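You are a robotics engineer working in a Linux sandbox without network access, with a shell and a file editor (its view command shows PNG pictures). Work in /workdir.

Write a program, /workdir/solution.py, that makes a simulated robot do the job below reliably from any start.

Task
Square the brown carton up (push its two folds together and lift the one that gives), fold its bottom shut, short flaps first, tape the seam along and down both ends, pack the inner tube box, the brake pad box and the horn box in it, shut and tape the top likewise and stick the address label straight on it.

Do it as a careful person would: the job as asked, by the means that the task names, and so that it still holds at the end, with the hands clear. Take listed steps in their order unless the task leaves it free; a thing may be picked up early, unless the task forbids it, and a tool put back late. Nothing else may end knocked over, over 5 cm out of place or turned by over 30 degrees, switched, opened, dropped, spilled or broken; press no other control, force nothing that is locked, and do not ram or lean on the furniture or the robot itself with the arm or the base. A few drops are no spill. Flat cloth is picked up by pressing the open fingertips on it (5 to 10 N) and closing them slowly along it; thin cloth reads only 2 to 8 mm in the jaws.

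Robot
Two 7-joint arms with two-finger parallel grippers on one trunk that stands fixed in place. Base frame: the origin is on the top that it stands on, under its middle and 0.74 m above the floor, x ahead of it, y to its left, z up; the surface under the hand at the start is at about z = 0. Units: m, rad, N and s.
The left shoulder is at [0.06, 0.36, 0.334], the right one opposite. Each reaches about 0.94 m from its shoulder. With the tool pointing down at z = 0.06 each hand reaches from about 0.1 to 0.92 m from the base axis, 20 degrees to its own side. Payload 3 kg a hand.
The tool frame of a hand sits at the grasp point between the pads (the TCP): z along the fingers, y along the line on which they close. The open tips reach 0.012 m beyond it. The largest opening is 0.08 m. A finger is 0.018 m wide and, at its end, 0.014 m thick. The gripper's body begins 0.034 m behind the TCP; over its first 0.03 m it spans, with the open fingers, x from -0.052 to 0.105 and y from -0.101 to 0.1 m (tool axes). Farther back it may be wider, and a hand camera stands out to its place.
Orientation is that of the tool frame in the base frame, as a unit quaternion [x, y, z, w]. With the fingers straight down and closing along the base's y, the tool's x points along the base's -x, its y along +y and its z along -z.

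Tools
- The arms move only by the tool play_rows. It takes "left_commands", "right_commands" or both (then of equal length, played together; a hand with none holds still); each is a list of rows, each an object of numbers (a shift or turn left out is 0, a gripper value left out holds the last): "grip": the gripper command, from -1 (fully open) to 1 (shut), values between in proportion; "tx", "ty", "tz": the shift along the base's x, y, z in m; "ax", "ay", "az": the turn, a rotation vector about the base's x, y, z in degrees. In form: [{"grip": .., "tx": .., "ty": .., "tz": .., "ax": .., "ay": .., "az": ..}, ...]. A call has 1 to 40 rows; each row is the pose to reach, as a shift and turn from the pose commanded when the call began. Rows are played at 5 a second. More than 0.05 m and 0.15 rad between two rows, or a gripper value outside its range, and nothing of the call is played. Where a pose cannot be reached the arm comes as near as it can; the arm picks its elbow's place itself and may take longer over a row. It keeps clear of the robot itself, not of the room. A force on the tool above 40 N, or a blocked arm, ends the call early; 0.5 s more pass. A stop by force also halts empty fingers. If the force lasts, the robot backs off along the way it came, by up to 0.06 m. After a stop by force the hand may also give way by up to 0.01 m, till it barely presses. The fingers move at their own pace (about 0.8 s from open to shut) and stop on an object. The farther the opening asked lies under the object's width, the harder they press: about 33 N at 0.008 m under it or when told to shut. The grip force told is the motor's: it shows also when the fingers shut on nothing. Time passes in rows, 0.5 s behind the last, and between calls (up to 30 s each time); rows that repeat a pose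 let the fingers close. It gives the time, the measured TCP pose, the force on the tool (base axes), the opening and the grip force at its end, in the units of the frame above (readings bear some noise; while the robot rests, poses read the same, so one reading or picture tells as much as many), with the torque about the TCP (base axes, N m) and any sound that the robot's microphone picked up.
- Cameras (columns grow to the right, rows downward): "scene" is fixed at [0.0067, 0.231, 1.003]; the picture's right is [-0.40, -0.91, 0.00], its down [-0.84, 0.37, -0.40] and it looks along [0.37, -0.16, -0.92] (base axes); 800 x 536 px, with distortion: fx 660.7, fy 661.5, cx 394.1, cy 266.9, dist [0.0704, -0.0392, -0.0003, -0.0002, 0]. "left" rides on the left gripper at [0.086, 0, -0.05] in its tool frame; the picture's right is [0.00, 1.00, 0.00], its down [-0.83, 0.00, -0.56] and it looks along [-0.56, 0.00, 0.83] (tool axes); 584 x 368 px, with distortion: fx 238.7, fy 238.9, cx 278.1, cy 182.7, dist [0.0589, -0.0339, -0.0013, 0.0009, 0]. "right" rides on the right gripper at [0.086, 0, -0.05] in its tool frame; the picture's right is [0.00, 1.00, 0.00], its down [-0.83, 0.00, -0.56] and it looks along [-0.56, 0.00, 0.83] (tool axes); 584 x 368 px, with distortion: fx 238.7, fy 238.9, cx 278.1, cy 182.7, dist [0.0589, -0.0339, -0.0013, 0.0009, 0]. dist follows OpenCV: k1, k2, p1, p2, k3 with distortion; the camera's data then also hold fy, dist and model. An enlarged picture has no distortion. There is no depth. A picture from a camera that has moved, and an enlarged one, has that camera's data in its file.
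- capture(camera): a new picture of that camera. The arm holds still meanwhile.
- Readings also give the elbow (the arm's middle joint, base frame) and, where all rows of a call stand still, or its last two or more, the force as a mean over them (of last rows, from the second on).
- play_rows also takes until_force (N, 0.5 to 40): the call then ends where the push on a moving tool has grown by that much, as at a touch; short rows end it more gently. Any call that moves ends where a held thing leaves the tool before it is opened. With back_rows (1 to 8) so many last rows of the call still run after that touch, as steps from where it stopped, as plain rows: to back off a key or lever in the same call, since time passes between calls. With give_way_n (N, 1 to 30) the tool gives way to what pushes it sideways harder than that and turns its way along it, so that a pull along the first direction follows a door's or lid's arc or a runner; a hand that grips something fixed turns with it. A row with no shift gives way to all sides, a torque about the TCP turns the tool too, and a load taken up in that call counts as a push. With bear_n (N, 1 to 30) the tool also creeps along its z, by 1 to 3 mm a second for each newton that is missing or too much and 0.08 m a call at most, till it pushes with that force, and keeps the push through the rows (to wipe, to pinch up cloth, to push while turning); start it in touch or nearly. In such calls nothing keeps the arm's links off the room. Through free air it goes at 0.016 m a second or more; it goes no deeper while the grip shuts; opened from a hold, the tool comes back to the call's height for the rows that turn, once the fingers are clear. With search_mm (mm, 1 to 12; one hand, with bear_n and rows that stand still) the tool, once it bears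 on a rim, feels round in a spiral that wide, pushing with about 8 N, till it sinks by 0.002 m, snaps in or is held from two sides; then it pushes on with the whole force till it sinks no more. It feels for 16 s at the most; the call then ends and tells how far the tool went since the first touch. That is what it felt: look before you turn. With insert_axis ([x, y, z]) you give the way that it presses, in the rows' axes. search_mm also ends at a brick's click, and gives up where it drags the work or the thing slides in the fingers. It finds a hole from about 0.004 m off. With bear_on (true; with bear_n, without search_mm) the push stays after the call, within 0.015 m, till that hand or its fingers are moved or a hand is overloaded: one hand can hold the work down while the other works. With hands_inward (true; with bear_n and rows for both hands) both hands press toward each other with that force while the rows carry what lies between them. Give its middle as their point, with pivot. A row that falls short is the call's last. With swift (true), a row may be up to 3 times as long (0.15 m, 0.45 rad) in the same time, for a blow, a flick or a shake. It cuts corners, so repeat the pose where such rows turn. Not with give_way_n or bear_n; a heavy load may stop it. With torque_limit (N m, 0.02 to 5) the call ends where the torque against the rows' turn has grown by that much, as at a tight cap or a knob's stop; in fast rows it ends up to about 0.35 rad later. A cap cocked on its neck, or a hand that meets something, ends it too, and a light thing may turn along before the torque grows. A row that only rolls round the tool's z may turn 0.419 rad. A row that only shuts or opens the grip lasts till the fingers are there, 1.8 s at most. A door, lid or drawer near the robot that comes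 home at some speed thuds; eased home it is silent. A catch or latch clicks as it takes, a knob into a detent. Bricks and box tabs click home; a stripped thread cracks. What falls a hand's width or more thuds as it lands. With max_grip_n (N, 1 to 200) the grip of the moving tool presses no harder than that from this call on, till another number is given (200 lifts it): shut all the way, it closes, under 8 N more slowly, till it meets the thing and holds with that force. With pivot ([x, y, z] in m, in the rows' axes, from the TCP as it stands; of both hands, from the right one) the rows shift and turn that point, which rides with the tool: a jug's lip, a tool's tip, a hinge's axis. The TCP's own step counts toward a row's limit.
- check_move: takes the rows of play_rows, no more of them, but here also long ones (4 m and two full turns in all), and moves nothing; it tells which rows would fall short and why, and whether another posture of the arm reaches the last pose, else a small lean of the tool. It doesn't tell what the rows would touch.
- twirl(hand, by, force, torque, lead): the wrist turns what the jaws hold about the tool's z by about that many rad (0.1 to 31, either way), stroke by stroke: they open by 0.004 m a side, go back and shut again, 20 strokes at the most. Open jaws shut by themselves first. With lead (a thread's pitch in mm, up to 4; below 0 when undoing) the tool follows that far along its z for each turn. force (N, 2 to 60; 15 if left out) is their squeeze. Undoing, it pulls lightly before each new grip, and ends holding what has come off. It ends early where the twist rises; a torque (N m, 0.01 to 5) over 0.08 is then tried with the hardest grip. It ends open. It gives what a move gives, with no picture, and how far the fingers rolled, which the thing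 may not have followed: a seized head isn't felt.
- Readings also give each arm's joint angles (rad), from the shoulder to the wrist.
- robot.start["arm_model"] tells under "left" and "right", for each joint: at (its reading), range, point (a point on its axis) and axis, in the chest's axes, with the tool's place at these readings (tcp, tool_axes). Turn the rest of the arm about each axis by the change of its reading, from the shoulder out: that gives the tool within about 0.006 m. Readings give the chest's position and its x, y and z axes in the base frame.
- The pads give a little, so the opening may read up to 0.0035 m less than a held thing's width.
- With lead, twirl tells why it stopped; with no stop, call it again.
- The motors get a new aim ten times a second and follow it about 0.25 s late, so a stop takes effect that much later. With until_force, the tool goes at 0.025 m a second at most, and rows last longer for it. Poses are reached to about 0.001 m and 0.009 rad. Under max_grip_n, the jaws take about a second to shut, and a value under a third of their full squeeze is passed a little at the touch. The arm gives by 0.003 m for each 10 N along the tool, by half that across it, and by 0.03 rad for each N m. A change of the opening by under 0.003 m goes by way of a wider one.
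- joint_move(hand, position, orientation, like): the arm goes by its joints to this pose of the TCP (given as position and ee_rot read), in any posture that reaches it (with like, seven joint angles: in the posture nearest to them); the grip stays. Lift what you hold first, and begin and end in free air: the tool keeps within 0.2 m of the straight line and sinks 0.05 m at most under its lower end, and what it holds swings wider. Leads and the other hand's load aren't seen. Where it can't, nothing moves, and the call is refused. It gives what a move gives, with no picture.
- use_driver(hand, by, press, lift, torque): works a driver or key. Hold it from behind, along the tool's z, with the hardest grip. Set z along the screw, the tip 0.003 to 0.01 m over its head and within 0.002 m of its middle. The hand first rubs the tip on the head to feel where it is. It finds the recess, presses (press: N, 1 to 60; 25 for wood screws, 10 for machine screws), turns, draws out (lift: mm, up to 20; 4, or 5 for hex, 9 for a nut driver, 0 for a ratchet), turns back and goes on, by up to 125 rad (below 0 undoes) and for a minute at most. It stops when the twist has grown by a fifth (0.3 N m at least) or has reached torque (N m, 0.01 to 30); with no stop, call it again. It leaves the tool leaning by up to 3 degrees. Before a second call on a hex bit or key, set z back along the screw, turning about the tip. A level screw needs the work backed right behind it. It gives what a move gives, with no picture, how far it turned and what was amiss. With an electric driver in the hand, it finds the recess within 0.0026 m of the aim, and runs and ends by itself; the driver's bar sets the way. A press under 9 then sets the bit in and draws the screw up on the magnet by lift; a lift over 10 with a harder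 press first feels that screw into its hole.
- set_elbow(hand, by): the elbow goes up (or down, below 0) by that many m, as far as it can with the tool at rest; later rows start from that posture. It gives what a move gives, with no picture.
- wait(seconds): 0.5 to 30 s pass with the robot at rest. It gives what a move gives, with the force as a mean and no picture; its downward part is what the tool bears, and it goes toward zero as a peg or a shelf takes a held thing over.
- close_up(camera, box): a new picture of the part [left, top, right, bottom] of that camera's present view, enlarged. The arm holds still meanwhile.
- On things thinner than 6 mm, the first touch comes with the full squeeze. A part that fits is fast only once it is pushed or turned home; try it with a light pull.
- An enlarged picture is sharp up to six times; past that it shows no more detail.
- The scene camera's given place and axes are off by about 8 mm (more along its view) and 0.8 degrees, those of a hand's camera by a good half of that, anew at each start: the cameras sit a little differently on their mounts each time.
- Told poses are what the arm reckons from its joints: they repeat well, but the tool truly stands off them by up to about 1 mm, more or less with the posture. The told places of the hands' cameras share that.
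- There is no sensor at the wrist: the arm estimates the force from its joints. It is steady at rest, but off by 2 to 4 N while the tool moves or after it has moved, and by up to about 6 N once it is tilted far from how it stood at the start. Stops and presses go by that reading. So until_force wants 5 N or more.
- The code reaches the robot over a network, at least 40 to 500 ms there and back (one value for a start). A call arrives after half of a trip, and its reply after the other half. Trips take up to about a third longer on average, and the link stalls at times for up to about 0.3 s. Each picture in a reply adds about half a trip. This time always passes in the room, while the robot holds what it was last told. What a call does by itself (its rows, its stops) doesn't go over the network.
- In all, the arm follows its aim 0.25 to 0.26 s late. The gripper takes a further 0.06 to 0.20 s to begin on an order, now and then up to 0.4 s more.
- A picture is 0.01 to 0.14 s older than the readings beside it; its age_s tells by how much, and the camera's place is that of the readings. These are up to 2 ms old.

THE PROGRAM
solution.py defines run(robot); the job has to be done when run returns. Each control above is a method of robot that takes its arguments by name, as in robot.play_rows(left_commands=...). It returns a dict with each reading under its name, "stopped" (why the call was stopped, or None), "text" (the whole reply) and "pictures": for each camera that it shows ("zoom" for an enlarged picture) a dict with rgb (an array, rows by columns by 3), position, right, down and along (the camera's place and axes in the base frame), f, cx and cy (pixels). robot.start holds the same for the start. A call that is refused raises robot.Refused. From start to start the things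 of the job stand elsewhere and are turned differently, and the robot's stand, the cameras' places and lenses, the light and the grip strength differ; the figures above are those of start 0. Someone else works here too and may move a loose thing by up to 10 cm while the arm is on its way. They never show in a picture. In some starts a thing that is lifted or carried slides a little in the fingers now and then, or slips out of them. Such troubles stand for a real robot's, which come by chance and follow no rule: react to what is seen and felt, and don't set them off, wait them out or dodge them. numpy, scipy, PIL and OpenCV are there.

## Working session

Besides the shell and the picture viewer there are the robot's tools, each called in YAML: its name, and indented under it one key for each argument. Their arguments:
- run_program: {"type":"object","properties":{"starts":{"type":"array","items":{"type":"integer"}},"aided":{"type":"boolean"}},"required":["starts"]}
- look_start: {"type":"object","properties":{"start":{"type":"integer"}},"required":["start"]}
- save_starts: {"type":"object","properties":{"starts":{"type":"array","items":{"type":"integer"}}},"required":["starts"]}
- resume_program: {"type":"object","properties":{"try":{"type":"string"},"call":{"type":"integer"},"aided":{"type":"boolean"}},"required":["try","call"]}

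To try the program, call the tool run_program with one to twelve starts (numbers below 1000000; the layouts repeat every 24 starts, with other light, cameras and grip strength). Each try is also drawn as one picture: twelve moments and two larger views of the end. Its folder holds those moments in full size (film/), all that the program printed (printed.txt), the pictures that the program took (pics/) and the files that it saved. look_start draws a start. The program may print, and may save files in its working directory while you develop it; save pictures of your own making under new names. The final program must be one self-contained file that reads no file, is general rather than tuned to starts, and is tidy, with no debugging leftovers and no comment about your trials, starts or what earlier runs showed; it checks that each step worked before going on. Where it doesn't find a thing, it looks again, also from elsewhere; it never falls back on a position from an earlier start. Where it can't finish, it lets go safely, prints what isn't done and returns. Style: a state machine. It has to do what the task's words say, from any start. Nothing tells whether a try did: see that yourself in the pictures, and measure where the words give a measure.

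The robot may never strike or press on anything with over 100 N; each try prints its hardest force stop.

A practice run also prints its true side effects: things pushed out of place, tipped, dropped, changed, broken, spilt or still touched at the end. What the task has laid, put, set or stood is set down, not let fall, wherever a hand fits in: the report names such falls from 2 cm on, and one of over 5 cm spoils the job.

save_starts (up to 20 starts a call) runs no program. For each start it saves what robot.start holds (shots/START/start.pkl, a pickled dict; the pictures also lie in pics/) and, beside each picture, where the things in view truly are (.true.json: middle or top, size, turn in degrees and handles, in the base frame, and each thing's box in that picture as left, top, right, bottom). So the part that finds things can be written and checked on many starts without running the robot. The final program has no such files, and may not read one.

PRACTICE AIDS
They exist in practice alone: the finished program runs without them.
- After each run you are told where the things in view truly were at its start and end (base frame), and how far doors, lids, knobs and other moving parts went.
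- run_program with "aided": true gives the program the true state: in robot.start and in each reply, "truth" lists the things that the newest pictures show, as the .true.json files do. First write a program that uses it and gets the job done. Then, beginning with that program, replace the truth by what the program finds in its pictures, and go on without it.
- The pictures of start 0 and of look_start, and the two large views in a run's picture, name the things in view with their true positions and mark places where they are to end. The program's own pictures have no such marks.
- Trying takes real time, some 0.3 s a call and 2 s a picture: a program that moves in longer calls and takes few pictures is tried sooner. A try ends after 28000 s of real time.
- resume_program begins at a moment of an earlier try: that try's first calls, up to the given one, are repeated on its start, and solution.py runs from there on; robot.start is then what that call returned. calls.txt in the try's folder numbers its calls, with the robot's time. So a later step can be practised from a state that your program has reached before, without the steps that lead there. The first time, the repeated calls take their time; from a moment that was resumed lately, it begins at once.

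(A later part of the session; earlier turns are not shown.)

```bash
cd /workdir; cat dev/core.py dev/kin.py
```

```text
import math
import itertools
import numpy as np
import cv2
from scipy.spatial.transform import Rotation as Rot

X, Y, Z = np.eye(3)
HANDS = ("left", "right")
OPEN, SHUT = -1.0, 1.0
rad = math.radians


def vec(*a):
    return np.array(a, float)


def unit(v):
    v = np.asarray(v, float)
    return v / np.linalg.norm(v)


def turn(axis, angle):
    return Rot.from_rotvec(unit(axis) * angle).as_matrix()


def rotvec(R):
    return Rot.from_matrix(R).as_rotvec()


def tool(z, x):
    """Tool axes with the fingers along z and the camera's side toward x."""
    z = unit(z)
    x = unit(np.asarray(x, float) - z * np.dot(x, z))
    return np.column_stack([x, np.cross(z, x), z])


def gap(width):
    """The gripper command for this opening."""
    return float(np.clip(1 - width / 0.04, -1, 1))


class Pose:
    def __init__(self, p, R, grip=None):
        self.p, self.R, self.grip = np.array(p, float), np.array(R, float), grip

    def moved(self, d, grip=None):
        return Pose(self.p + d, self.R, grip)

    def toward(self, other, t):
        R = Rot.from_rotvec(rotvec(other.R @ self.R.T) * t).as_matrix() @ self.R
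        return Pose(self.p + (other.p - self.p) * t, R, other.grip)


CAM_AT = vec(0.086, 0, -0.05)
CAM_AXES = Rot.from_matrix(np.array([[0, 1, 0], [-0.827, 0, -0.5622], [-0.5622, 0, 0.827]]).T).as_matrix()


def view_pose(eye, target, right):
    along = unit(np.subtract(target, eye))
    right = unit(np.asarray(right, float) - along * np.dot(right, along))
    R = np.column_stack([right, np.cross(along, right), along]) @ CAM_AXES.T
    return Pose(np.asarray(eye) - R @ CAM_AT, R)


class Arms:
    """Both arms, commanded by poses in the base frame."""

    def __init__(self, robot):
        self.robot = robot
        self.reply = robot.start
        self.aim = {h: self.pose(h) for h in HANDS}

    def pose(self, hand):
        return Pose(self.reply[hand + "_position"], Rot.from_quat(self.reply[hand + "_ee_rot"]).as_matrix())

    def force(self, hand):
        return np.array(self.reply[hand + "_wrist_force"])

    def width(self, hand):
        return self.reply[hand + "_width"]

    def joints(self, hand):
        return np.array(self.reply[hand + "_joint angles"])

    def sync(self, *hands):
        for h in hands or HANDS:
            self.aim[h] = self.pose(h)

    def rows(self, hand, poses):
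        start, out = self.aim[hand], []
        for q in poses:
            row = dict(zip(("tx", "ty", "tz"), map(float, q.p - start.p)))
            row.update(zip(("ax", "ay", "az"), map(float, np.degrees(rotvec(q.R @ start.R.T)))))
            if q.grip is not None:
                row["grip"] = float(q.grip)
            out.append(row)
        return out

    def play(self, paths, **options):
        """Play one pose a row; gives why it stopped, or None."""
        count = len(next(iter(paths.values())))
        for i in range(0, count, 40):
            args = {h + "_commands": self.rows(h, p[i:i + 40]) for h, p in paths.items()}
            self.reply = self.robot.play_rows(**args, **options)
            if self.reply["stopped"]:
                self.sync()
                return self.reply["stopped"]
            short = [key for key in self.reply if "out of reach" in key]
            if short:
                print("SHORT", short[0][:10], self.reply[short[0]])
                self.sync(*paths)
                return short[0]
            for h, p in paths.items():
                self.aim[h] = p[i:i + 40][-1]
        return None

    def move(self, step=0.04, spin=0.13, hold=0, left=None, right=None, **options):
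        """Go through waypoints on straight lines, both hands in step."""
        ways = {h: w if isinstance(w, list) else [w] for h, w in (("left", left), ("right", right)) if w is not None}
        paths = dense({h: [self.aim[h]] + w for h, w in ways.items()}, step, spin)
        paths = {h: p[1:] + p[-1:] * hold for h, p in paths.items()}
        return self.play(paths, **options)

    def grip(self, hand, value, **options):
        return self.play({hand: [self.aim[hand].moved(0, value)]}, **options)

    def swing(self, hand, pose, like=None):
        args = dict(hand=hand, position=pose.p.tolist(), orientation=Rot.from_matrix(pose.R).as_quat().tolist())
        if like is not None:
            args["like"] = [float(a) for a in like]
        self.reply = self.robot.joint_move(**args)
        self.aim[hand] = self.pose(hand) if self.reply["stopped"] else Pose(pose.p, pose.R)
        return self.reply["stopped"]


# Arm geometry. Joint readings are mapped onto the usual link frames of the arm.
SHOULDER = {"left": vec(0.06, 0.36, 0.334), "right": vec(0.06, -0.36, 0.334)}
UPPER, FORE, CRANK, WRIST, HAND = 0.316, 0.384, 0.0825, 0.088, 0.2072
JOINT_LO = vec(-2.862, -1.728, -2.862, 0.105, -2.862, -0.2, -3.648)
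JOINT_HI = vec(2.862, 1.728, 2.862, 3.037, 2.862, 3.124, 2.077)
MIRROR, FLIP = np.diag([1.0, -1.0, 1.0]), np.diag([-1.0, 1.0, -1.0])


def _rot(axis, q):
    c, s = np.cos(q), np.sin(q)
    R = np.zeros(np.shape(q) + (3, 3))
    i, j = (axis + 1) % 3, (axis + 2) % 3
    R[..., axis, axis] = 1
    R[..., i, i], R[..., i, j], R[..., j, i], R[..., j, j] = c, -s, s, c
    return R


def links(q):
    """Origin and axes of the right arm's seven links and of its tool, from the shoulder, for q (..., 7)."""
    o = np.zeros(q.shape[:-1] + (3,))
    R1 = _rot(2, q[..., 0])
    R2 = R1 @ _rot(1, q[..., 1])
    R3 = R2 @ _rot(2, q[..., 2])
    elbow = R3 @ vec(CRANK, 0, UPPER)
    R4 = R3 @ _rot(1, q[..., 3])
    wrist = elbow + R4 @ vec(-CRANK, 0, FORE)
    R5 = R4 @ _rot(2, q[..., 4])
    R6 = R5 @ _rot(1, q[..., 5] - math.pi)
    flange = wrist + R6 @ vec(WRIST, 0, 0)
    R7 = R6 @ _rot(2, -q[..., 6]) @ FLIP
    return [(o, R1), (o, R2), (o, R3), (elbow, R4), (wrist, R5), (wrist, R6), (flange + R7[..., 2] * HAND, R7)]


def as_right(hand, pose):
    """A tool pose from the shoulder; the left arm's is mirrored so that one model serves both."""
    p, R = pose.p - SHOULDER[hand], pose.R
    return (MIRROR @ p, MIRROR @ R @ MIRROR) if hand == "left" else (p, R)


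def forward(hand, q):
    p, R = links(np.asarray(q, float))[-1]
    if hand == "left":
        p, R = MIRROR @ p, MIRROR @ R @ MIRROR
    return Pose(p + SHOULDER[hand], R)


def follow(hand, q, poses):
    """The joints (len(poses), n, 7) along a tool path from n start postures, moving the joints least."""
    out = []
    for pose in poses:
        p, R = as_right(hand, pose)
        for _ in range(3):
            L = links(q)
            tcp, axes = L[-1]
            spin = np.stack([M[..., k] for (_, M), k in zip(L, (2, 1, 2, 1, 2, 1, 2))], -2)
            arms = tcp[:, None] - np.stack([o for o, _ in L], -2)
            J = np.concatenate([np.cross(spin, arms), spin], -1)
            error = np.concatenate([p - tcp, 0.5 * np.cross(axes, R[None], axis=1).sum(-1)], -1)
            step = np.linalg.solve(J.swapaxes(1, 2) @ J + 1e-5 * np.eye(6), error[..., None])
            q = q + np.clip((J @ step)[..., 0], -0.4, 0.4)
        lost = np.linalg.norm(links(q)[-1][0] - p, axis=-1) > 0.002
        q = np.where(lost[:, None], JOINT_HI + 1, q)
        out.append(q)
    return np.array(out)


def postures(hand, pose, spacing=0.04):
    """The joint solutions (n, 7) for a tool pose, sampled along the last joint."""
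    p, R = as_right(hand, pose)
    q7 = np.arange(JOINT_LO[6], JOINT_HI[6], spacing)
    R6 = R @ FLIP @ _rot(2, q7)
    wrist = p - HAND * R[:, 2] - WRIST * R6[..., 0]
    la, lb = math.hypot(CRANK, UPPER), math.hypot(CRANK, FORE)
    out = []
    with np.errstate(invalid="ignore"):
        q4 = math.atan2(CRANK, UPPER) + math.atan2(CRANK, FORE) + np.arccos(
            (np.sum(wrist ** 2, -1) - la ** 2 - lb ** 2) / (2 * la * lb))
        v4 = _rot(1, -q4) @ vec(CRANK, 0, UPPER) + vec(-CRANK, 0, FORE)
        v6 = np.einsum("nij,ni->nj", R6, wrist)
        mid, half = np.arctan2(-v6[:, 0], v6[:, 2]), np.arccos(v4[:, 2] / np.hypot(v6[:, 0], v6[:, 2]))
        for b in (mid + half, mid - half):
            w = np.einsum("nij,nj->ni", _rot(1, b), v6)
            q5 = np.arctan2(0, v4[:, 0]) - np.arctan2(w[:, 1], w[:, 0])
            R3 = R6 @ _rot(1, -b) @ _rot(2, -q5) @ _rot(1, -q4)
            for s in (1, -1):
                q = np.stack([np.arctan2(s * R3[:, 1, 2], s * R3[:, 0, 2]), s * np.arccos(np.clip(R3[:, 2, 2], -1, 1)),
                              np.arctan2(s * R3[:, 2, 1], -s * R3[:, 2, 0]), q4, q5, b + math.pi, q7], -1)
                out.append(JOINT_LO + (q - JOINT_LO) % (2 * math.pi))
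    out = np.concatenate(out)
    return out[np.all(out <= JOINT_HI, -1)]


# Balls (x, y, z, radius) that cover the links; keyed by the link's number, 6 is the hand.
BALLS = {
    0: [(0, 0, -0.28, 0.1), (0, 0, -0.19, 0.07), (0, 0, -0.11, 0.07), (0, 0.06, 0, 0.07), (0, -0.06, 0, 0.07)],
    2: [(0, 0, 0.09, 0.07), (0, 0, 0.16, 0.062), (0, 0, 0.22, 0.062), (0.04, 0, 0.28, 0.07),
        (CRANK, 0.055, UPPER, 0.06), (CRANK, -0.055, UPPER, 0.06)],
    3: [(-0.05, 0, 0.04, 0.068), (-CRANK, 0, 0.11, 0.06), (-CRANK, 0, 0.17, 0.058)],
    4: [(0, 0.05, -0.16, 0.04), (0, 0.075, -0.11, 0.038), (0, 0.08, -0.06, 0.04), (0, 0.07, 0, 0.055)],
    5: [(0, 0, 0, 0.052), (0.045, 0, 0, 0.05), (WRIST, 0, 0.04, 0.047), (WRIST, 0, -0.02, 0.047),
        (WRIST, 0, -0.07, 0.047)],
    6: [(0, y, z, 0.025) for y in (-0.082, -0.04, 0, 0.04, 0.082) for z in (-0.055, -0.09)]
    + [(0.092, 0, -0.067, 0.025), (0.055, 0, -0.085, 0.012), (-0.04, 0, -0.064, 0.024),
       (-0.06, 0.06, -0.125, 0.022), (-0.06, -0.06, -0.125, 0.022)],
}
FINGER_BALLS = [(0, y, 0, 0.014) for y in (-0.047, 0, 0.047)]
POLE = np.array([(0.018 - 0.2 * z, 0, z, 0.022) for z in np.arange(0.09, 1.0, 0.035)]
                + [(x, 0, 0.06, 0.045) for x in (-0.05, 0, 0.05)])


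def balls(hand, q, load=()):
    """Centres (..., n, 3), radii and link numbers of an arm's balls; those of a load count as link 7."""
    L, centres, radii, owner = links(q), [], [], []
    for k, group in list(BALLS.items()) + ([(7, load)] if len(load) else []):
        b = np.array(group, float)
        if hand == "left" and k >= 4:
            b[:, 1] *= -1
        o, R = L[min(k, 6)]
        centres.append(o[..., None, :] + b[:, :3] @ R.swapaxes(-1, -2))
        radii.append(b[:, 3])
        owner.append(np.full(len(b), k))
    centres = np.concatenate(centres, -2)
    if hand == "left":
        centres = centres @ MIRROR
    return centres + SHOULDER[hand], np.concatenate(radii), np.concatenate(owner)


def ball_gap(a, ra, b, rb):
    square = (a * a).sum(-1)[..., None] + (b * b).sum(-1)[..., None, :] - 2 * a @ b.swapaxes(-1, -2)
    return (np.sqrt(np.maximum(square, 0)) - ra[:, None] - rb).min((-1, -2))


class Block:
    """A box in the room: its middle, its axes and its size."""

    def __init__(self, p, R, size):
        self.p, self.R, self.size = np.array(p, float), np.array(R, float), np.array(size, float)

    def at(self, *local):
        return self.p + self.R @ vec(*local)

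    def distance(self, points):
        d = np.abs((points - self.p) @ self.R) - self.size / 2
        return np.linalg.norm(np.maximum(d, 0), axis=-1) + np.minimum(d.max(-1), 0)


def _skin(lo, hi, spacing=0.02):
    grid = np.stack(np.meshgrid(*[np.linspace(a, b, 2 + int((b - a) / spacing)) for a, b in zip(lo, hi)]), -1)
    grid = grid.reshape(-1, 3)
    return grid[((grid == lo) | (grid == hi)).any(1)]


HAND_PARTS = np.array([((-0.02, -0.103, -0.112), (0.02, 0.103, -0.034)),
                       ((-0.052, -0.018, -0.083), (-0.02, 0.018, -0.045)),
                       ((0.075, -0.018, -0.085), (0.11, 0.018, -0.05))])
HAND_SKIN = np.concatenate([_skin(lo, hi) for lo, hi in HAND_PARTS])
FINGER_SKIN = _skin((-0.009, 0, -0.03), (0.009, 0.014, 0.012))


def hand_room(poses, blocks, touching=()):
    """The room between the hand and the things along a path; the fingers may touch the things named."""
    body = np.array([q.p + HAND_SKIN @ q.R.T for q in poses])
    fingers = []
    for q in poses:
        finger = FINGER_SKIN + Y * (0.04 if q.grip is None else 0.02 * (1 - q.grip))
        fingers.append(q.p + np.concatenate([finger, finger @ MIRROR]) @ q.R.T)
    whole = np.concatenate([body, fingers], 1)
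    room = {"hand at table": body[..., 2].min()}
    for name, block in blocks.items():
        room["hand at " + name] = block.distance(body if name in touching else whole).min()
    return room


def hands_apart(plan):
    """The least room between the two hands' bodies at the waypoints of a plan."""
    if len(plan) < 2:
        return 1.0
    points = np.array([(a.p + HAND_SKIN @ a.R.T - b.p) @ b.R for a, b in zip(*plan.values())])
    return min(Block((lo + hi) / 2, np.eye(3), hi - lo).distance(points).min() for lo, hi in HAND_PARTS)


def clearances(hand, q, blocks, others=None, load=(), free=False):
    """How much room (m) postures q (..., 7) leave, by kind; a joint's distance to its stop counts at 0.2 m/rad."""
    c, r, k = balls(hand, q, load)

    def pair(one, two):
        return ball_gap(c[..., one, :], r[one], c[..., two, :], r[two])

    moving, arm = k > 0, (k > 0) & (k < 6)
    room = {"joints": 0.2 * np.minimum(q - JOINT_LO, JOINT_HI - q).min(-1),
            "self": np.minimum(np.minimum(pair(k >= 4, k == 0), pair(k >= 6, (k == 2) | (k == 3))) - 0.01,
                               pair(k >= 6, k == 4) + 0.015),
            "pole": ball_gap(c[..., moving, :], r[moving], POLE[:, :3], POLE[:, 3]),
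            "table": (c[..., arm, 2] - r[arm]).min(-1) - 0.02,
            "wall": (0.74 - c[..., 0] - r).min(-1)}
    coarse = moving if free else arm
    for name, block in blocks.items():
        room[name] = (block.distance(c[..., coarse, :]) - r[coarse]).min(-1)
    if others is not None:
        room["other arm"] = ball_gap(c[..., moving, :], r[moving], *others) - 0.01
    return room


def least(room):
    return np.min(list(room.values()), 0)


def dense(plan, step=0.04, spin=0.13):
    """Tool paths cut into short steps, the same number for both hands."""
    out = {h: [ways[0]] for h, ways in plan.items()}
    for i in range(1, max(map(len, plan.values()))):
        legs = {h: (out[h][-1], ways[min(i, len(ways) - 1)]) for h, ways in plan.items()}
        n = max(max(np.linalg.norm(a.p - b.p) / step, np.linalg.norm(rotvec(b.R @ a.R.T)) / spin)
                for a, b in legs.values())
        n = max(1, math.ceil(n - 1e-6))
        for h, (a, b) in legs.items():
            out[h] += [a.toward(b, (k + 1) / n) for k in range(n)]
    return out


def arms_apart(left, right, loads):
    """The room between the arms in these postures; what is left between the hands themselves does not count."""
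    (a, ra, ka), (b, rb, kb) = balls("left", left, loads["left"]), balls("right", right, loads["right"])
    return np.minimum(ball_gap(a[..., (ka > 0) & (ka != 6), :], ra[(ka > 0) & (ka != 6)], b, rb),
                      ball_gap(a[..., ka == 6, :], ra[ka == 6], b[..., kb != 6, :], rb[kb != 6])) - 0.01
```

```bash
cd /workdir; cat dev/nav.py dev/mech.py dev/flaps.py
```

```text
class Trouble(Exception):
    """A step did not work."""


def other(hand):
    return HANDS[hand == "left"]


def nearest(postures, chains):
    return np.linalg.norm(postures[:, None] - np.array([chain[-1] for chain in chains]), axis=-1).argmin(1)


class Mover(Arms):
    """Arms that know the room: they choose postures and swing between them without touching anything."""

    def __init__(self, robot):
        super().__init__(robot)
        self.blocks = {}
        self.load = {h: [] for h in HANDS}
        self.random = np.random.default_rng(0)

    def others(self, hand):
        h = other(hand)
        return balls(h, self.joints(h), self.load[h] + FINGER_BALLS)[:2]

    def free_room(self, hand, q, others):
        """The room that postures leave in free air, fingers and load included."""
        load = self.load[hand] + FINGER_BALLS
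        c, r, _ = balls(hand, q, load)
        room = clearances(hand, q, self.blocks, others, load, free=True)
        room["joints"], room["self"] = room["joints"] + 0.02, room["self"] + 0.012
        return np.minimum(least(room), (c[..., 5:, 2] - r[5:]).min(-1))

    def fit(self, hand, path, others, until):
        """Some unlike ways (steps, n, 7) for an arm to follow a tool path, and the room that each leaves."""
        q = postures(hand, path[0], 0.06)
        q = q[least(clearances(hand, q, self.blocks, others, self.load[hand])) > -0.02] if len(q) else q
        if not len(q):
            return None, np.full(1, -1.0)
        track = follow(hand, q, path)
        room = clearances(hand, track, self.blocks, others, self.load[hand])
        if others is not None:
            room["other arm"][until:] = 1
        room = least(room).min(0)
        keep = []
        for i in np.argsort(-room):
            if len(keep) < 12 and all(np.abs(q[i] - q[k]).max() > 0.12 for k in keep):
                keep.append(i)
        return track[:, keep], room[keep]

    def choose(self, options, touching=(), enough=0.04, tries=12, shared=None):
        """The best of several plans, each a tool path for one hand or both; earlier plans win a tie.

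        Gives the room that it leaves, the plan and the postures along it. With shared, the resting
        arm stays where it is for only so many waypoints.
        """
        ranked = [(min([3 * min(hand_room(w, self.blocks, touching).values()) for w in dense(plan).values()]
                       + [1.5 * hands_apart(plan)]), plan) for plan in options]
        ranked.sort(key=lambda entry: -min(entry[0], enough))
        best = (-1.0, None, None)
        for limit, plan in ranked[:tries]:
            if min(limit, enough) <= best[0]:
                break
            tracks, room, cost = {}, np.full((1, 1), limit), 0
            for hand, path in dense(plan).items():
                until = len(dense({hand: plan[hand][:shared]})[hand])
                tracks[hand], margin = self.fit(hand, path, None if len(plan) > 1 else self.others(hand), until)
                shape = (-1, 1) if hand == "left" else (1, -1)
                room = np.minimum(room, margin.reshape(shape))
                if room.max() <= best[0]:
                    break
                cost = cost + np.linalg.norm(tracks[hand][0] - self.joints(hand), axis=1).reshape(shape)
            else:
                if len(plan) > 1:
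                    apart = arms_apart(tracks["left"][:, :, None], tracks["right"][:, None], self.load)
                    room = np.minimum(room, apart.min(0))
                pick = np.unravel_index((np.minimum(room, enough) + 0.1 * room - 0.002 * cost).argmax(), room.shape)
                if room[pick] > best[0]:
                    best = (min(room[pick], enough), plan, {h: t[:, pick[HANDS.index(h)]] for h, t in tracks.items()})
        return best

    def line_room(self, hand, a, b):
        """The least room on straight joint paths from a to b (both (..., 7))."""
        t = np.linspace(0, 1, 25).reshape((-1,) + (1,) * max(np.ndim(a), np.ndim(b)))
        q = a + (b - a) * t
        tcp = links(q)[-1][0]
        stray = np.linalg.norm(tcp - tcp[0] - (tcp[-1] - tcp[0]) * t, axis=-1).max(0) > 0.19
        sinks = tcp[..., 2].min(0) < np.minimum(tcp[0, ..., 2], tcp[-1, ..., 2]) - 0.045
        return np.where(stray | sinks, -1.0, self.free_room(hand, q, self.others(hand)).min(0))

    def route(self, hand, goal):
        """Postures to swing through, the goal last: two trees of straight legs grow till they meet."""
        start = self.joints(hand)
        need = min(0.025, self.free_room(hand, np.array([start, goal]), self.others(hand)).min() - 0.004)
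        if self.line_room(hand, start, goal) >= need:
            return [goal]
        trees = [[[start]], [[goal]]]
        for i in range(60):
            grown, facing = trees[i % 2], trees[1 - i % 2]
            need = min(need, 0.03 - i / 3000)
            aims = start + (goal - start) * self.random.uniform(0, 1, (40, 1))
            aims = np.clip(aims + self.random.normal(0, 0.5 + i / 60, (40, 7)), JOINT_LO + 0.1, JOINT_HI - 0.1)
            stems = [grown[k] for k in nearest(aims, grown)]
            roots = np.array([chain[-1] for chain in stems])
            tips = roots + (aims - roots) * self.random.uniform(0.1, 0.7, (40, 1))
            good = (self.line_room(hand, roots, tips) >= need) & (self.free_room(hand, tips, self.others(hand)) > need + 0.005)
            new = [stems[k] + [tips[k]] for k in np.flatnonzero(good)]
            if not new:
                continue
            grown += new
            mates = [facing[k] for k in nearest(tips[good], facing)]
            met = self.line_room(hand, tips[good], np.array([chain[-1] for chain in mates])) >= need
            found = [self.shorten(hand, (new[k] + mates[k][::-1])[::-1 if i % 2 else 1], need)
                     for k in np.flatnonzero(met)[:5]]
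            if found:
                return min(found, key=lambda c: np.linalg.norm(np.diff(c, axis=0), axis=1).sum() + len(c))[1:]
        raise Trouble("no free way for the %s arm" % hand)

    def shorten(self, hand, chain, need):
        out, i = [chain[0]], 0
        while i < len(chain) - 1:
            free = self.line_room(hand, chain[i], np.array(chain[i + 1:])) >= need
            i += 1 + max(np.flatnonzero(free), default=0)
            out.append(chain[i])
        return out

    def travel(self, hand, pose, goal):
        """Swing through free air to a pose, in the posture goal."""
        for _ in range(3):
            try:
                chain = self.route(hand, goal)
                for q in chain:
                    if self.swing(hand, pose if q is chain[-1] else forward(hand, q), q):
                        raise Trouble("the %s arm met something" % hand)
                return
            except self.robot.Refused as refusal:
                print("REFUSED", hand, self.joints(hand), q, forward(hand, self.joints(hand)).p, forward(hand, q).p, refusal)
                self.sync(hand)
                self.move(**{hand: self.aim[hand].moved(0.03 * Z)})
        raise Trouble("the %s arm cannot get there" % hand)

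    def park(self, hand):
        pose = Pose((0.42, SHOULDER[hand][1] * 1.3, 0.36), tool(-Z, -X))
        q = postures(hand, pose)
        self.travel(hand, pose, q[np.abs(q[:, [2, 4]]).sum(1).argmin()])

    def enter(self, plan, tracks):
        """Bring the hands to the start of a plan, the one first that has more room there."""
        room = {h: self.free_room(h, tracks[h][0], self.others(h)) for h in plan}
        order = sorted(plan, key=room.get, reverse=True)
        if len(plan) > 1 and room[order[0]] < 0.03:
            self.park(order[1])
        for hand in order:
            self.travel(hand, plan[hand][0], tracks[hand][0])

    def approach(self, options, touching=(), need=0.0, **limits):
        """Go to the start of the best plan, in postures that can follow it; gives that plan."""
        room, plan, tracks = self.choose(options, touching, **limits)
        if plan: why(self, room, options.index(plan), plan, tracks, touching)
        if room < need:
            raise Trouble("it is out of reach")
        self.enter(plan, tracks)
        return plan


# The carton: half its outer length, height and width, its flaps' length, and how far out and up they are hinged.
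HALF = vec(0.119, 0.053, 0.084)
FLAP = 0.0815
HINGE = {"short": (0.117, 0.047), "long": (0.082, 0.051)}


def leaning(tip, out, tilt, camera=1, grip=SHUT):
    """Fingers that lean by tilt toward out, their inner edge at tip; the camera is on the outer side or (-1) the inner."""
    R = tool(-Z * math.cos(tilt) - out * math.sin(tilt), camera * (out * math.cos(tilt) - Z * math.sin(tilt)))
    return Pose(tip - R @ vec(-0.009 * camera, 0, 0.012), R, grip)


class Carton:
    """The squared carton: its middle and its axes (along, toward its top, across)."""

    def __init__(self, p, R, shut=False):
        self.p, self.R, self.shut = np.array(p, float), np.array(R, float), shut

    def body(self):
        below = HALF[1] if self.shut else 0.0510 + FLAP
        above = 0.0510 + FLAP
        return Block(self.p + self.R[:, 1] * (above - below) / 2, self.R, (2 * HALF[0], above + below, 2 * HALF[2]))

    def standing(self, xy, R, lift=0.0):
        """The carton turned to R, with its lowest corner this high over the table."""
        moved = Carton((*xy, 0), R, self.shut)
        block = moved.body()
        moved.p[2] = lift + np.abs(R[2]) @ block.size / 2 - block.p[2]
        return moved


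class Packer(Mover):
    def carry_plan(self, goal, point, slant, tilt, width):
        """Tool paths of both hands that clamp the carton by its end walls and set it down as goal."""
        start = self.carton
        stages = [start]
        for t in np.linspace(0, 1, 7):
            R = Rot.from_rotvec(rotvec(goal.R @ start.R.T) * t).as_matrix() @ start.R
            stages.append(start.standing((start.p + (goal.p - start.p) * t)[:2], R, 0.02))
        stages.append(goal)
        up = start.R.T @ Z
        up = turn(X, slant) @ unit(up * (0, 1, 1))
        plan = {}
        for hand, side in (("left", -1), ("right", 1)):
            R = tool(-side * X * math.cos(tilt) - up * math.sin(tilt), up)
            tip = side * HALF[0] * X + point - R @ vec(0.009, 0, 0.012)

            def at(stage, away):
                return Pose(stage.p + stage.R @ (tip + side * away * X), stage.R @ R, gap(width))

            plan[hand] = ([at(start, 0.04).moved(0.06 * Z), at(start, 0.02)] + [at(s, -0.003) for s in stages]
                          + [at(goal, 0.02), at(goal, 0.04).moved(0.06 * Z)])
        return plan

    def carry(self, goal):
        start = self.carton
        swing = rotvec(start.R.T @ goal.R)[0]
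        ups = [start.R.T @ Z * (0, 1, 1), goal.R.T @ Z * (0, 1, 1)]
        point = np.clip(ups[0] + ups[1], -1, 1) * (0, 0.02, 0.05)
        options = [self.carry_plan(goal, point, -swing * share, rad(tilt), 0.03)
                   for tilt in (35, 25, 45, 15) for share in (0.5, 0.25, 0.75, 0.0, 1.0)]
        self.blocks["carton"] = start.body()
        for hand in HANDS:
            self.grip(hand, gap(0.03))
        del self.blocks["carton"]
        room, plan, tracks = self.choose(options, tries=20)
        self.blocks["carton"] = start.body()
        why(self, room, options.index(plan), plan, tracks)
        for hand in HANDS:
            self.travel(hand, plan[hand][0], tracks[hand][0])
        part = lambda a, b: {h: w[a:b] for h, w in plan.items()}
        self.move(**part(1, 2), hold=2); cstate(self, 'near')
        self.move(**part(2, 3), step=0.006, hold=3); cstate(self, 'clamp')
        self.move(**part(3, 4), step=0.01, hold=2); cstate(self, 'lift')
        self.move(**part(4, -3), step=0.02, spin=0.08, hold=2); cstate(self, 'turned')
        self.move(**part(-3, -2), step=0.006, hold=2); cstate(self, 'down')
        self.move(**part(-2, -1), step=0.006); cstate(self, 'off')
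        self.move(**part(-1, None))
        self.carton = goal
        self.blocks["carton"] = goal.body()


def touch(point, n, R):
    """Shut fingers with axes R that touch a face with normal n, the middle of their tip over point."""
    return Pose(point + n * (np.abs(n @ R) @ (0.009, 0.014, 0)) - 0.012 * R[:, 2], R, SHUT)


def lean(out, tilt, x):
    return tool(-Z * math.cos(rad(tilt)) - out * math.sin(rad(tilt)), x)


def on_flap(hinge, out, angle, r, R, face=1):
    """Fingers on a flap's outer face (or -1, its inner one), the flap folded in by angle degrees."""
    c, s = math.cos(rad(angle)), math.sin(rad(angle))
    n, along = face * (out * c + Z * s), Z * c - out * s
    if n @ R[:, 2] > 0:
        side = unit(n - R[:, 2] * (n @ R[:, 2]))
        return touch(hinge + FLAP * along + (FLAP - r) * R[:, 2] + 0.002 * side, side, R)
    return touch(hinge + r * along + 0.002 * n, n, R)


class Folder(Packer):
    HOLDS = [(25, 30, 0.055)]

    def hinge(self, kind, out):
        return self.carton.p + out * HINGE[kind][0] + Z * HINGE[kind][1]

    def axes(self):
        u = self.carton.R[:, 0] * -np.sign(self.carton.R[1, 0])
        return u, np.cross(Z, u)

    def work(self, options, **limits):
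        """Go to the start of the best plan for work on the carton itself."""
        whole = self.blocks["carton"]
        self.blocks["carton"] = Block(self.carton.p - 0.02 * Z, self.carton.R, 2 * HALF)
        room, plan, tracks = self.choose(options, ("carton",), **limits)
        if plan: why(self, room, options.index(plan), plan, tracks, ("carton",))
        self.blocks["carton"] = whole
        if room < -0.01:
            raise Trouble("it is out of reach")
        self.enter(plan, tracks)
        return plan

    def spread_long(self):
        u, v = self.axes()
        options = []
        for near, cams, tilt in itertools.product(HANDS, ((1, 1), (-1, 1)), (12, 20)):
            plan = {}
            for hand, out, cam in ((near, -v, cams[0]), (other(near), v, cams[1])):
                h, R = self.hinge("long", out), lean(out, tilt, cam * out)
                arc = [on_flap(h, out, a, 0.06, R, -1) for a in (12, 0, -20, -40, -60, -80, -100)]
                plan[hand] = [arc[0].moved(0.07 * Z)] + arc + [arc[-3], arc[-4].moved(0.06 * Z)]
            options.append(plan)
        return self.work(options)

    def fold_short(self):
        u, v = self.axes()
        options = []
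        for cam, tilt in itertools.product((1, -1), (15, 8, 22)):
            plan = {}
            for hand, out in (("left", -u), ("right", u)):
                h, R = self.hinge("short", out), lean(out, tilt, cam * out)
                arc = [on_flap(h, out, a, r, R) for a, r in
                       ((-20, .06), (0, .058), (20, .054), (40, .05), (60, .045), (75, .04), (90, .037), (105, .035), (120, .035), (132, .035))]
                plan[hand] = [arc[0].moved(0.07 * Z)] + arc + [arc[-4], arc[-4].moved(0.13 * Z)]
            options.append(plan)
        return self.work(options)

    def fold_long(self):
        u, v = self.axes()
        top = self.carton.p + HALF[1] * Z
        angles = (-75, -45, -25, 0, 20, 40, 60, 75, 90)
        options = []
        for (tilt, heading, s), far_tilt, far_heading, far_s in itertools.product(self.HOLDS, (35, 45), (0, 25, -25), (-0.02, 0.03)):
            press = Pose(top - 0.055 * v - 0.006 * Z, tool(-Z, -v), OPEN)
            back = turn(Z, -rad(far_heading)) @ v
            far = [on_flap(self.hinge("long", v) + far_s * u, v, a, np.interp(a, (0, 60), (0.066, 0.052)),
                           lean(back, np.interp(a, (-20, 70), (5, far_tilt)), back)) for a in angles]
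            far[0] = far[0].moved(0.01 * v + 0.01 * Z, SHUT)
            back = turn(Z, rad(heading)) @ -v
            near = [on_flap(self.hinge("long", -v) + s * u, -v, min(a, 87), np.interp(a, (0, 60), (0.066, 0.056)),
                            lean(back, np.interp(a, (-20, 70), (0, tilt)), back)) for a in angles]
            near[0] = near[0].moved(-0.01 * v + 0.01 * Z, SHUT)
            hold = near[-1].moved(0.033 * v, OPEN)
            left = ([press.moved(0.08 * Z)] + [press] * 6 + [press.moved(0.01 * Z)] * 2 + [press.moved(0.02 * Z)] * 2
                    + [press.moved(0.11 * Z), near[0].moved(0.08 * Z, SHUT)] + near + [near[-1].moved(0, OPEN), hold])
            right = [far[0].moved(0.08 * Z)] * 2 + far[:-1] + [far[-1].moved(-0.006 * Z)]
            right += right[-1:] * (len(left) - len(right)) + [far[-1].moved(0.08 * Z + 0.04 * v)]
            options.append({"left": left + left[-1:], "right": right})
        return self.work(options)
```

```bash
cd /workdir; cat dev/dbg.py dev/e9.py dev/x4.py dev/x5.py dev/x6.py; cat build.sh
```

```text
np.set_printoptions(precision=3, suppress=True, linewidth=200)
def show(a, tag='', hands=HANDS, st=None):
    r=a.reply
    s='[%s] t=%.1f'%(tag,r['clock'])
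    for h in hands:
        s+=' | %s p=%s err=%s f=%s w=%.4f'%(h[0],np.array(r[h+'_position']),np.round((np.array(r[h+'_position'])-a.aim[h].p)*1000,1),r[h+'_wrist_force'],r[h+'_width'])
    if r['stopped']: s+=' STOP:'+str(r['stopped'])
    print(s)
def truth(r):
    return {t['name']:t for t in r.get('truth',[])}
def ctruth(r,tag=''):
    T=truth(r); s=tag
    for n,t in T.items():
        if n=='brown carton': s+=' C%s yaw%s tilt%s sz%s'%(t['centre'],t['yaw'],t['tilt'],t['size'])
        elif n.startswith('brown carton') and 'now' in t: s+=' '+''.join(w[0] if w!='bottom' else 'B' for w in n.split()[2:])+'=%d'%t['now']
    print(s)
def snap(a,tag='',cam='scene'):
    r=a.robot.capture(camera=cam); ctruth(r,tag); return r
def gun_axes(u,phi):
    h=u*math.cos(phi)+Z*math.sin(phi); gz=np.cross(Z,u); gx=-h
    return np.column_stack([gx,np.cross(gz,gx),gz])
def grip_in_gun(x=-0.19,beta=0,flip=1):
    z=vec(math.sin(beta),0,-math.cos(beta)); return Pose([x,0.0335,0],tool(z,flip*X))
def on(G,o,g): return Pose(o+G@g.p,G@g.R)
def gtruth(a,tag,g,hand='right'):
    t=truth(a.reply).get('red tape gun'); P=a.pose(hand); G=P.R@g.R.T; o=P.p-G@g.p
    s='%s t=%.0f F=%s M=%s w=%.4f gf=%.0f'%(tag,a.reply['clock'],a.reply[hand+'_wrist_force'],a.reply[hand+'_moment'],a.width(hand),a.reply[hand+'_grip_force'])
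    if t: s+=' off(gun mm)=%s'%np.round(G.T@(vec(*t['centre'])-o-G@vec(-0.1415,0.0505,0))*1e3)
    print(s,a.reply['stopped'] or '')
SCENE={}
def zoom_at(a,cam,P,size):
    if cam=='scene':
        if not SCENE: SCENE.update(a.robot.start.get('pictures',{}).get(cam) or a.robot.capture(camera=cam)['pictures'][cam])
        pic=SCENE; H,W=pic['rgb'].shape[:2]
    else:
        h=a.pose(cam); R=h.R@CAM_AXES; pic=dict(position=h.p+h.R@CAM_AT,right=R[:,0],down=R[:,1],along=R[:,2],f=238.7,cx=280,cy=183); W,H=584,368
    d=np.asarray(P)-pic['position']; z=d@pic['along']; u=pic['f']*(d@pic['right'])/z+pic['cx']; v=pic['f']*(d@pic['down'])/z+pic['cy']
    w=pic['f']*size/z/2; h=w*H/W
    if z<0.02 or not (0<u<W and 0<v<H): return a.robot.capture(camera=cam)
    return a.robot.close_up(camera=cam,box=[int(max(0,u-w)),int(max(0,v-h)),int(min(W,u+w)),int(min(H,v+h))])
def blocks_from_truth(a):
    for n,t in truth(a.reply).items():
        if 'size' not in t or 'centre' not in t or n.startswith('brown') or n.startswith('address'): continue
        R=turn(Z,rad(t['yaw'])); c=vec(*t['centre'])
        if n=='carton leaflet':
            a.blocks['leaflet']=Block(vec(c[0],c[1],0)+R@vec(0,0.03,0.102),R@turn(X,rad(58.7)),[0.43,0.31,0.1])
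        else: a.blocks[{'red tape gun':'gun','label feeder':'feeder'}.get(n,n)]=Block(c,R,t['size'])
GUN_BALLS=[(0,0,0,0.03),(-0.04,0.025,0,0.035),(-0.103,0.06,0,0.06)]+[(x,0.0335,0,0.022) for x in (-0.22,-0.25,-0.28)]
def gun_load(g):
    return [tuple(g.R.T@(vec(*b[:3])-g.p))+(b[3],) for b in GUN_BALLS]
def why(a,total,index,plan,tracks,touching=()):
    s='approach #%d %.0f apart %.0f'%(index,1e3*total,1e3*hands_apart(plan))+(' arms %.0f'%(1e3*arms_apart(tracks['left'],tracks['right'],a.load).min()) if len(plan)>1 else '')
    for hand,Q in tracks.items():
        room=clearances(hand,Q,a.blocks,a.others(hand) if len(plan)==1 else None,a.load[hand])
        k=sorted(room,key=lambda n:room[n].min())[:2]; hr=hand_room(dense(plan)[hand],a.blocks,touching); h=min(hr,key=hr.get)
        s+=' |%s '%hand[0]+' '.join('%s %.0f@%d/%d'%(n,1e3*room[n].min(),room[n].argmin(),len(Q)) for n in k)+' %s %.0f'%(h,1e3*hr[h])
    print(s)
import pickle as _pk, traceback as _tb
class Logged:
    def __init__(s,robot): s._r=robot; s.start=robot.start; s.Refused=robot.Refused; s.log=[('start',{},{k:v for k,v in robot.start.items() if k!='pictures'})]
    def __getattr__(s,n):
        def call(**k):
            r=getattr(s._r,n)(**k); s.log.append((n,k,{q:v for q,v in r.items() if q!='pictures'})); return r
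        return call
def run(robot):
    L=Logged(robot)
    try: main(L)
    except Exception as e:
        f=_tb.extract_tb(e.__traceback__); print('CRASH',repr(e),[(x.name,x.lineno) for x in f[1:]])
    finally:
        if not hasattr(robot,'dry_') or robot.dry_ is not True: _pk.dump(L.log,open('log.pkl','wb'))
def views(target,eyes,rolls=(0,-40,40,-80,80,180)):
    out=[]
    for e in eyes:
        d=unit(np.subtract(target,e)); r=np.cross(d,Z) if abs(d[2])<0.99 else -Y
        out+=[[view_pose(e,target,turn(d,rad(k))@r)] for k in rolls]
    return out
def true_carton(a,cams=('scene',)):
    """box-frame fit: returns (front-wall centre, axes[e1,e2,n], alpha, dict)"""
    T={}
    for c in cams: T.update(truth(a.robot.capture(camera=c)))
    return fit_carton(T)
def fit_carton(T):
    T={n[13:]:t for n,t in T.items() if n.startswith('brown carton')}
    al=[T[n]['now'] if n!='back wall' else 180-T[n]['now'] for n in ('left wall','right wall','back wall') if n in T]
    al=rad(al[0]) if al else rad(90); d=vec(math.cos(al),0,math.sin(al)); o=vec(-d[2],0,d[0])
    W={'front':vec(0,0,0),'left':vec(-.115,0,.002)+.08*d+.002*o,'right':vec(.115,0,.002)+.08*d-.002*o,'back':vec(0,0,.004)+.16*d}
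    A,B=[],[]
    for w,p in W.items():
        n='' if w=='front' else w+' wall'
        if n in T: A.append(p); B.append(T[n]['centre'])
        for e,s in (('top',1),('bottom',-1)):
            n='%s %s flap'%(w,e)
            if n in T: A.append(p+Y*s*(.051 if w in ('front','back') else .047)); B.append(T[n]['pivot'])
    A,B=np.array(A),np.array(B)
    if len(A)<3 or np.linalg.matrix_rank(A-A.mean(0),1e-3)<2:
        t=T['']; return vec(*t['centre']),turn(Z,rad(t['yaw'])),al,T
    R=Rot.align_vectors(B-B.mean(0),A-A.mean(0))[0].as_matrix()
    return B.mean(0)-R@A.mean(0),R,al,T
def cstate(a,tag,hands=HANDS):
    T=truth(a.reply); s='%s t=%.0f'%(tag,a.reply['clock'])
    for h in hands: s+=' F%s=%s'%(h[0],np.round(a.force(h)).astype(int))
    try:
        p,R,al,T=fit_carton(T); c=p+R@vec(0.08*math.cos(al),0,0.002+.08*math.sin(al)); k=np.abs(R[2]).argmax(); s+=' c=%s yaw%.1f up%s%d:%.0f al=%.0f '%(np.round(1e3*c).astype(int),math.degrees(math.atan2(R[1,0],R[0,0])),'+-'[int(R[2,k]<0)],k,math.degrees(math.acos(min(1,abs(R[2,k])))),math.degrees(al))
        s+=' '.join('%s%s=%.0f'%(n[0],n.split()[1][0].upper(),t['now']) for n,t in sorted(T.items()) if 'flap' in n and abs(t['now'])>1.5)
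    except Exception as e: s+=' ?'
    print(s.replace('  ',' '),(a.reply['stopped'] or '')[:60])
def setup(robot,n):
    a=Packer(robot)
    a.blocks.update({'leaflet':Block(vec(0.634+0.03,-0.075,0.102),turn(Z,rad(-89))@turn(X,rad(58.7)),[0.43,0.31,0.1]),
     'tube':Block([0.284,0.276,0.025],turn(Z,rad(4)),[.105,.052,.05]),'brake':Block([0.227,0.378,0.015],turn(Z,rad(-121)),[.07,.046,.03]),
     'horn':Block([0.392,0.42,0.023],turn(Z,rad(-157)),[.075,.055,.045]),'feeder':Block([0.525,0.244,0.038],turn(Z,rad(-87)),[.12,.118,.075]),
     'gun':Block([0.328,-0.4,0.029],turn(Z,rad(28)),[.307,.125,.058])})
    return a
def sense(a,shut=False):
    p,R,al,T=true_carton(a)
    a.carton=Carton(p+R@vec(0.08*math.cos(al),0,0.082),R,shut); cstate(a,'sense',[])
def steps(a,plan,tag,lo=1,hi=None,step=0.008,shots=()):
    for i in range(lo,hi or len(plan['left'])):
        a.move(**{h:w[i] for h,w in plan.items() if w[i] is not w[i-1]},step=step if max(np.linalg.norm(w[i].p-w[i-1].p) for w in plan.values())<.09 else .02,hold=2); cstate(a,'%s%d'%(tag,i))
        if a.reply['stopped']: raise Trouble('stop')
        if i in shots: snap(a)
def begin(robot,cls,shut=False):
    a=cls(robot); a.blocks=setup(robot,12).blocks; sense(a,shut); a.blocks['carton']=a.carton.body(); return a

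def tstate(a,tag,hands=HANDS):
    cstate(a,tag,hands)
    for t in a.reply.get('truth',[]):
        if 'tape' in t['name'] and 'gun' not in t['name']: print('   ',t)
    for k,v in a.reply.items():
        if 'sound' in k or 'heard' in k: print('   ',k,v)
GRIP=grip_in_gun(-0.187,rad(-12),-1); GRIP.p[2]=0.002
def fetch(a):
    t=truth(a.reply)['red tape gun']
    G=turn(Z,rad(t['yaw'])); o=vec(*t['centre'])+G@vec(0.1415,-0.0505,0); P=on(G,o,GRIP)
    a.grip('right',OPEN)
    w=a.approach([{'right':[P.moved(-0.06*P.R[:,2]),P,P.moved(0.1*Z+0.05*X)]}],touching=['gun'],need=-0.01)['right']
    a.move(right=P); a.grip('right',SHUT); gtruth(a,'shut',GRIP)
    a.move(right=P.moved(0.03*Z),step=0.01); a.move(right=w[2],step=0.02,hold=3); gtruth(a,'lift',GRIP)
    del a.blocks['gun']; a.load['right']=gun_load(GRIP)
def gun_at(a,s,z,f,lat=0):
    u,v=a.axes(); return on(gun_axes(u,rad(f)),a.carton.p+u*s+v*lat+Z*(HALF[1]+z),GRIP)
def main(robot):
    a=begin(robot,Folder); a.blocks['carton']=Block(a.carton.p-0.04*Z,a.carton.R,[.238,.186,.168])
    a.approach([{'right':w} for w in views([.33,-.4,.03],[(.42,-.4,.35),(.45,-.35,.35)])]); snap(a,cam='right')
    if 'red tape gun' not in truth(a.reply): a.reply['truth']=[dict(name='red tape gun',centre=[.328,-.4,.029],yaw=28)]
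    fetch(a); L=0.131
    W=[gun_at(a,*w) for w in [(-L-0.03,0.06,95),(-L-0.02,-0.05,95),(-L,-0.05,95),(-L,0.012,95),(-0.08,0.012,90),(0.06,0.012,60),(L,0.012,35),(L,-0.055,30),(L+0.02,-0.055,55)]]
    a.approach([{'right':W}],need=-0.01,shared=5)
    a.move(right=W[1],step=0.02,hold=2); a.robot.capture(camera='scene'); gtruth(a,'near',GRIP)
    for d in (-0.004,0,0.003,0.006,0.009):
        a.move(right=gun_at(a,-L+d,-0.05,95),step=0.005,hold=4); tstate(a,'d%.3f'%d)
        if a.force('right')[1]>8: break
    print(a.reply['text'][:1500])
    for z in (-0.04,-0.02,0):
        a.move(right=gun_at(a,-L+d,z,95),step=0.005,hold=3); tstate(a,'z%.3f'%z); gtruth(a,'',GRIP)
    snap(a)
    a.move(right=gun_at(a,-L,0.012,95),step=0.004,hold=3); tstate(a,'corner')
    for s in (-0.119,-0.1,-0.08):
        a.move(right=gun_at(a,s,0.009,92),step=0.005,hold=3); tstate(a,'s%.3f'%s); gtruth(a,'',GRIP)
    snap(a); snap(a,cam='left')
def main(robot):
    a=begin(robot,Folder); a.blocks['carton']=Block(a.carton.p-0.04*Z,a.carton.R,[.238,.186,.168]); del a.blocks['gun']
    a.load['right']=gun_load(GRIP); L=0.131; u,v=a.axes()
    a.move(right=gun_at(a,-0.07,0.007,92),step=0.005,hold=3); tstate(a,'press')
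    a.move(left=[a.aim['left'].moved(0.03*Z),a.aim['left'].moved(0.06*Z-0.03*v)],step=0.02,hold=2); tstate(a,'left off')
    c=a.carton.p-0.119*u+0.04*Z
    a.approach([{'left':w} for w in views(c,[c+vec(-.06,.16,.06),c+vec(-.1,.14,.1),c+vec(0,.2,.05)])],need=-0.01)
    snap(a,cam='left')
    for s,f in ((-0.04,88),(0,80),(0.04,68),(0.08,55),(0.11,42)):
        a.move(right=gun_at(a,s,0.007,f),step=0.008,spin=0.04,hold=2); tstate(a,'s%.3f'%s,['right'])
    snap(a,cam='left'); snap(a)
def main(robot):
    a=begin(robot,Folder); a.blocks['carton']=Block(a.carton.p-0.04*Z,a.carton.R,[.238,.186,.168]); del a.blocks['gun']
    a.load['right']=gun_load(GRIP); L=0.131; u,v=a.axes()
    top=a.carton.p+HALF[1]*Z
    opts=[]
    for t,x in itertools.product((0,15),(u,-u)):
        P=touch(top-0.06*u,Z,lean(-u,t,x)); opts.append({'left':[P.moved(0.07*Z),P.moved(-0.004*Z)]})
    a.grip('left',OPEN)
    w=a.work(opts)['left']; a.move(left=[w[1].moved(0.01*Z),w[1].moved(0)],step=0.01,hold=2); tstate(a,'hold')
    for k,f in ((0,38),(30,35),(60,32),(90,30)):
        a.move(right=gun_at(a,0.117+0.009*math.sin(rad(k)),-0.002+0.009*math.cos(rad(k)),f),step=0.004,spin=0.04,hold=2); tstate(a,'k%d'%k)
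    for z in (-0.02,-0.04,-0.055):
        a.move(right=gun_at(a,0.127,z,28),step=0.006,hold=2); tstate(a,'z%.3f'%z)
    zoom_at(a,'scene',top+0.12*u,0.25)
    for f in (36,42,48,54,60):
        a.move(right=gun_at(a,0.127+max(0,f-48)*0.0004,-0.055,f),spin=0.04,hold=3); tstate(a,'f%d'%f); gtruth(a,'',GRIP)
    zoom_at(a,'scene',top+0.12*u,0.25)
    for d in (0.01,0.03,0.06):
        a.move(right=gun_at(a,0.132+d,-0.055,60),step=0.01,hold=2); tstate(a,'away')
    zoom_at(a,'scene',top+0.12*u,0.25)
#!/bin/bash
cd /workdir; cat dev/core.py dev/kin.py dev/nav.py dev/mech.py dev/dbg.py "$@" > solution.py; python3 -m py_compile solution.py
```

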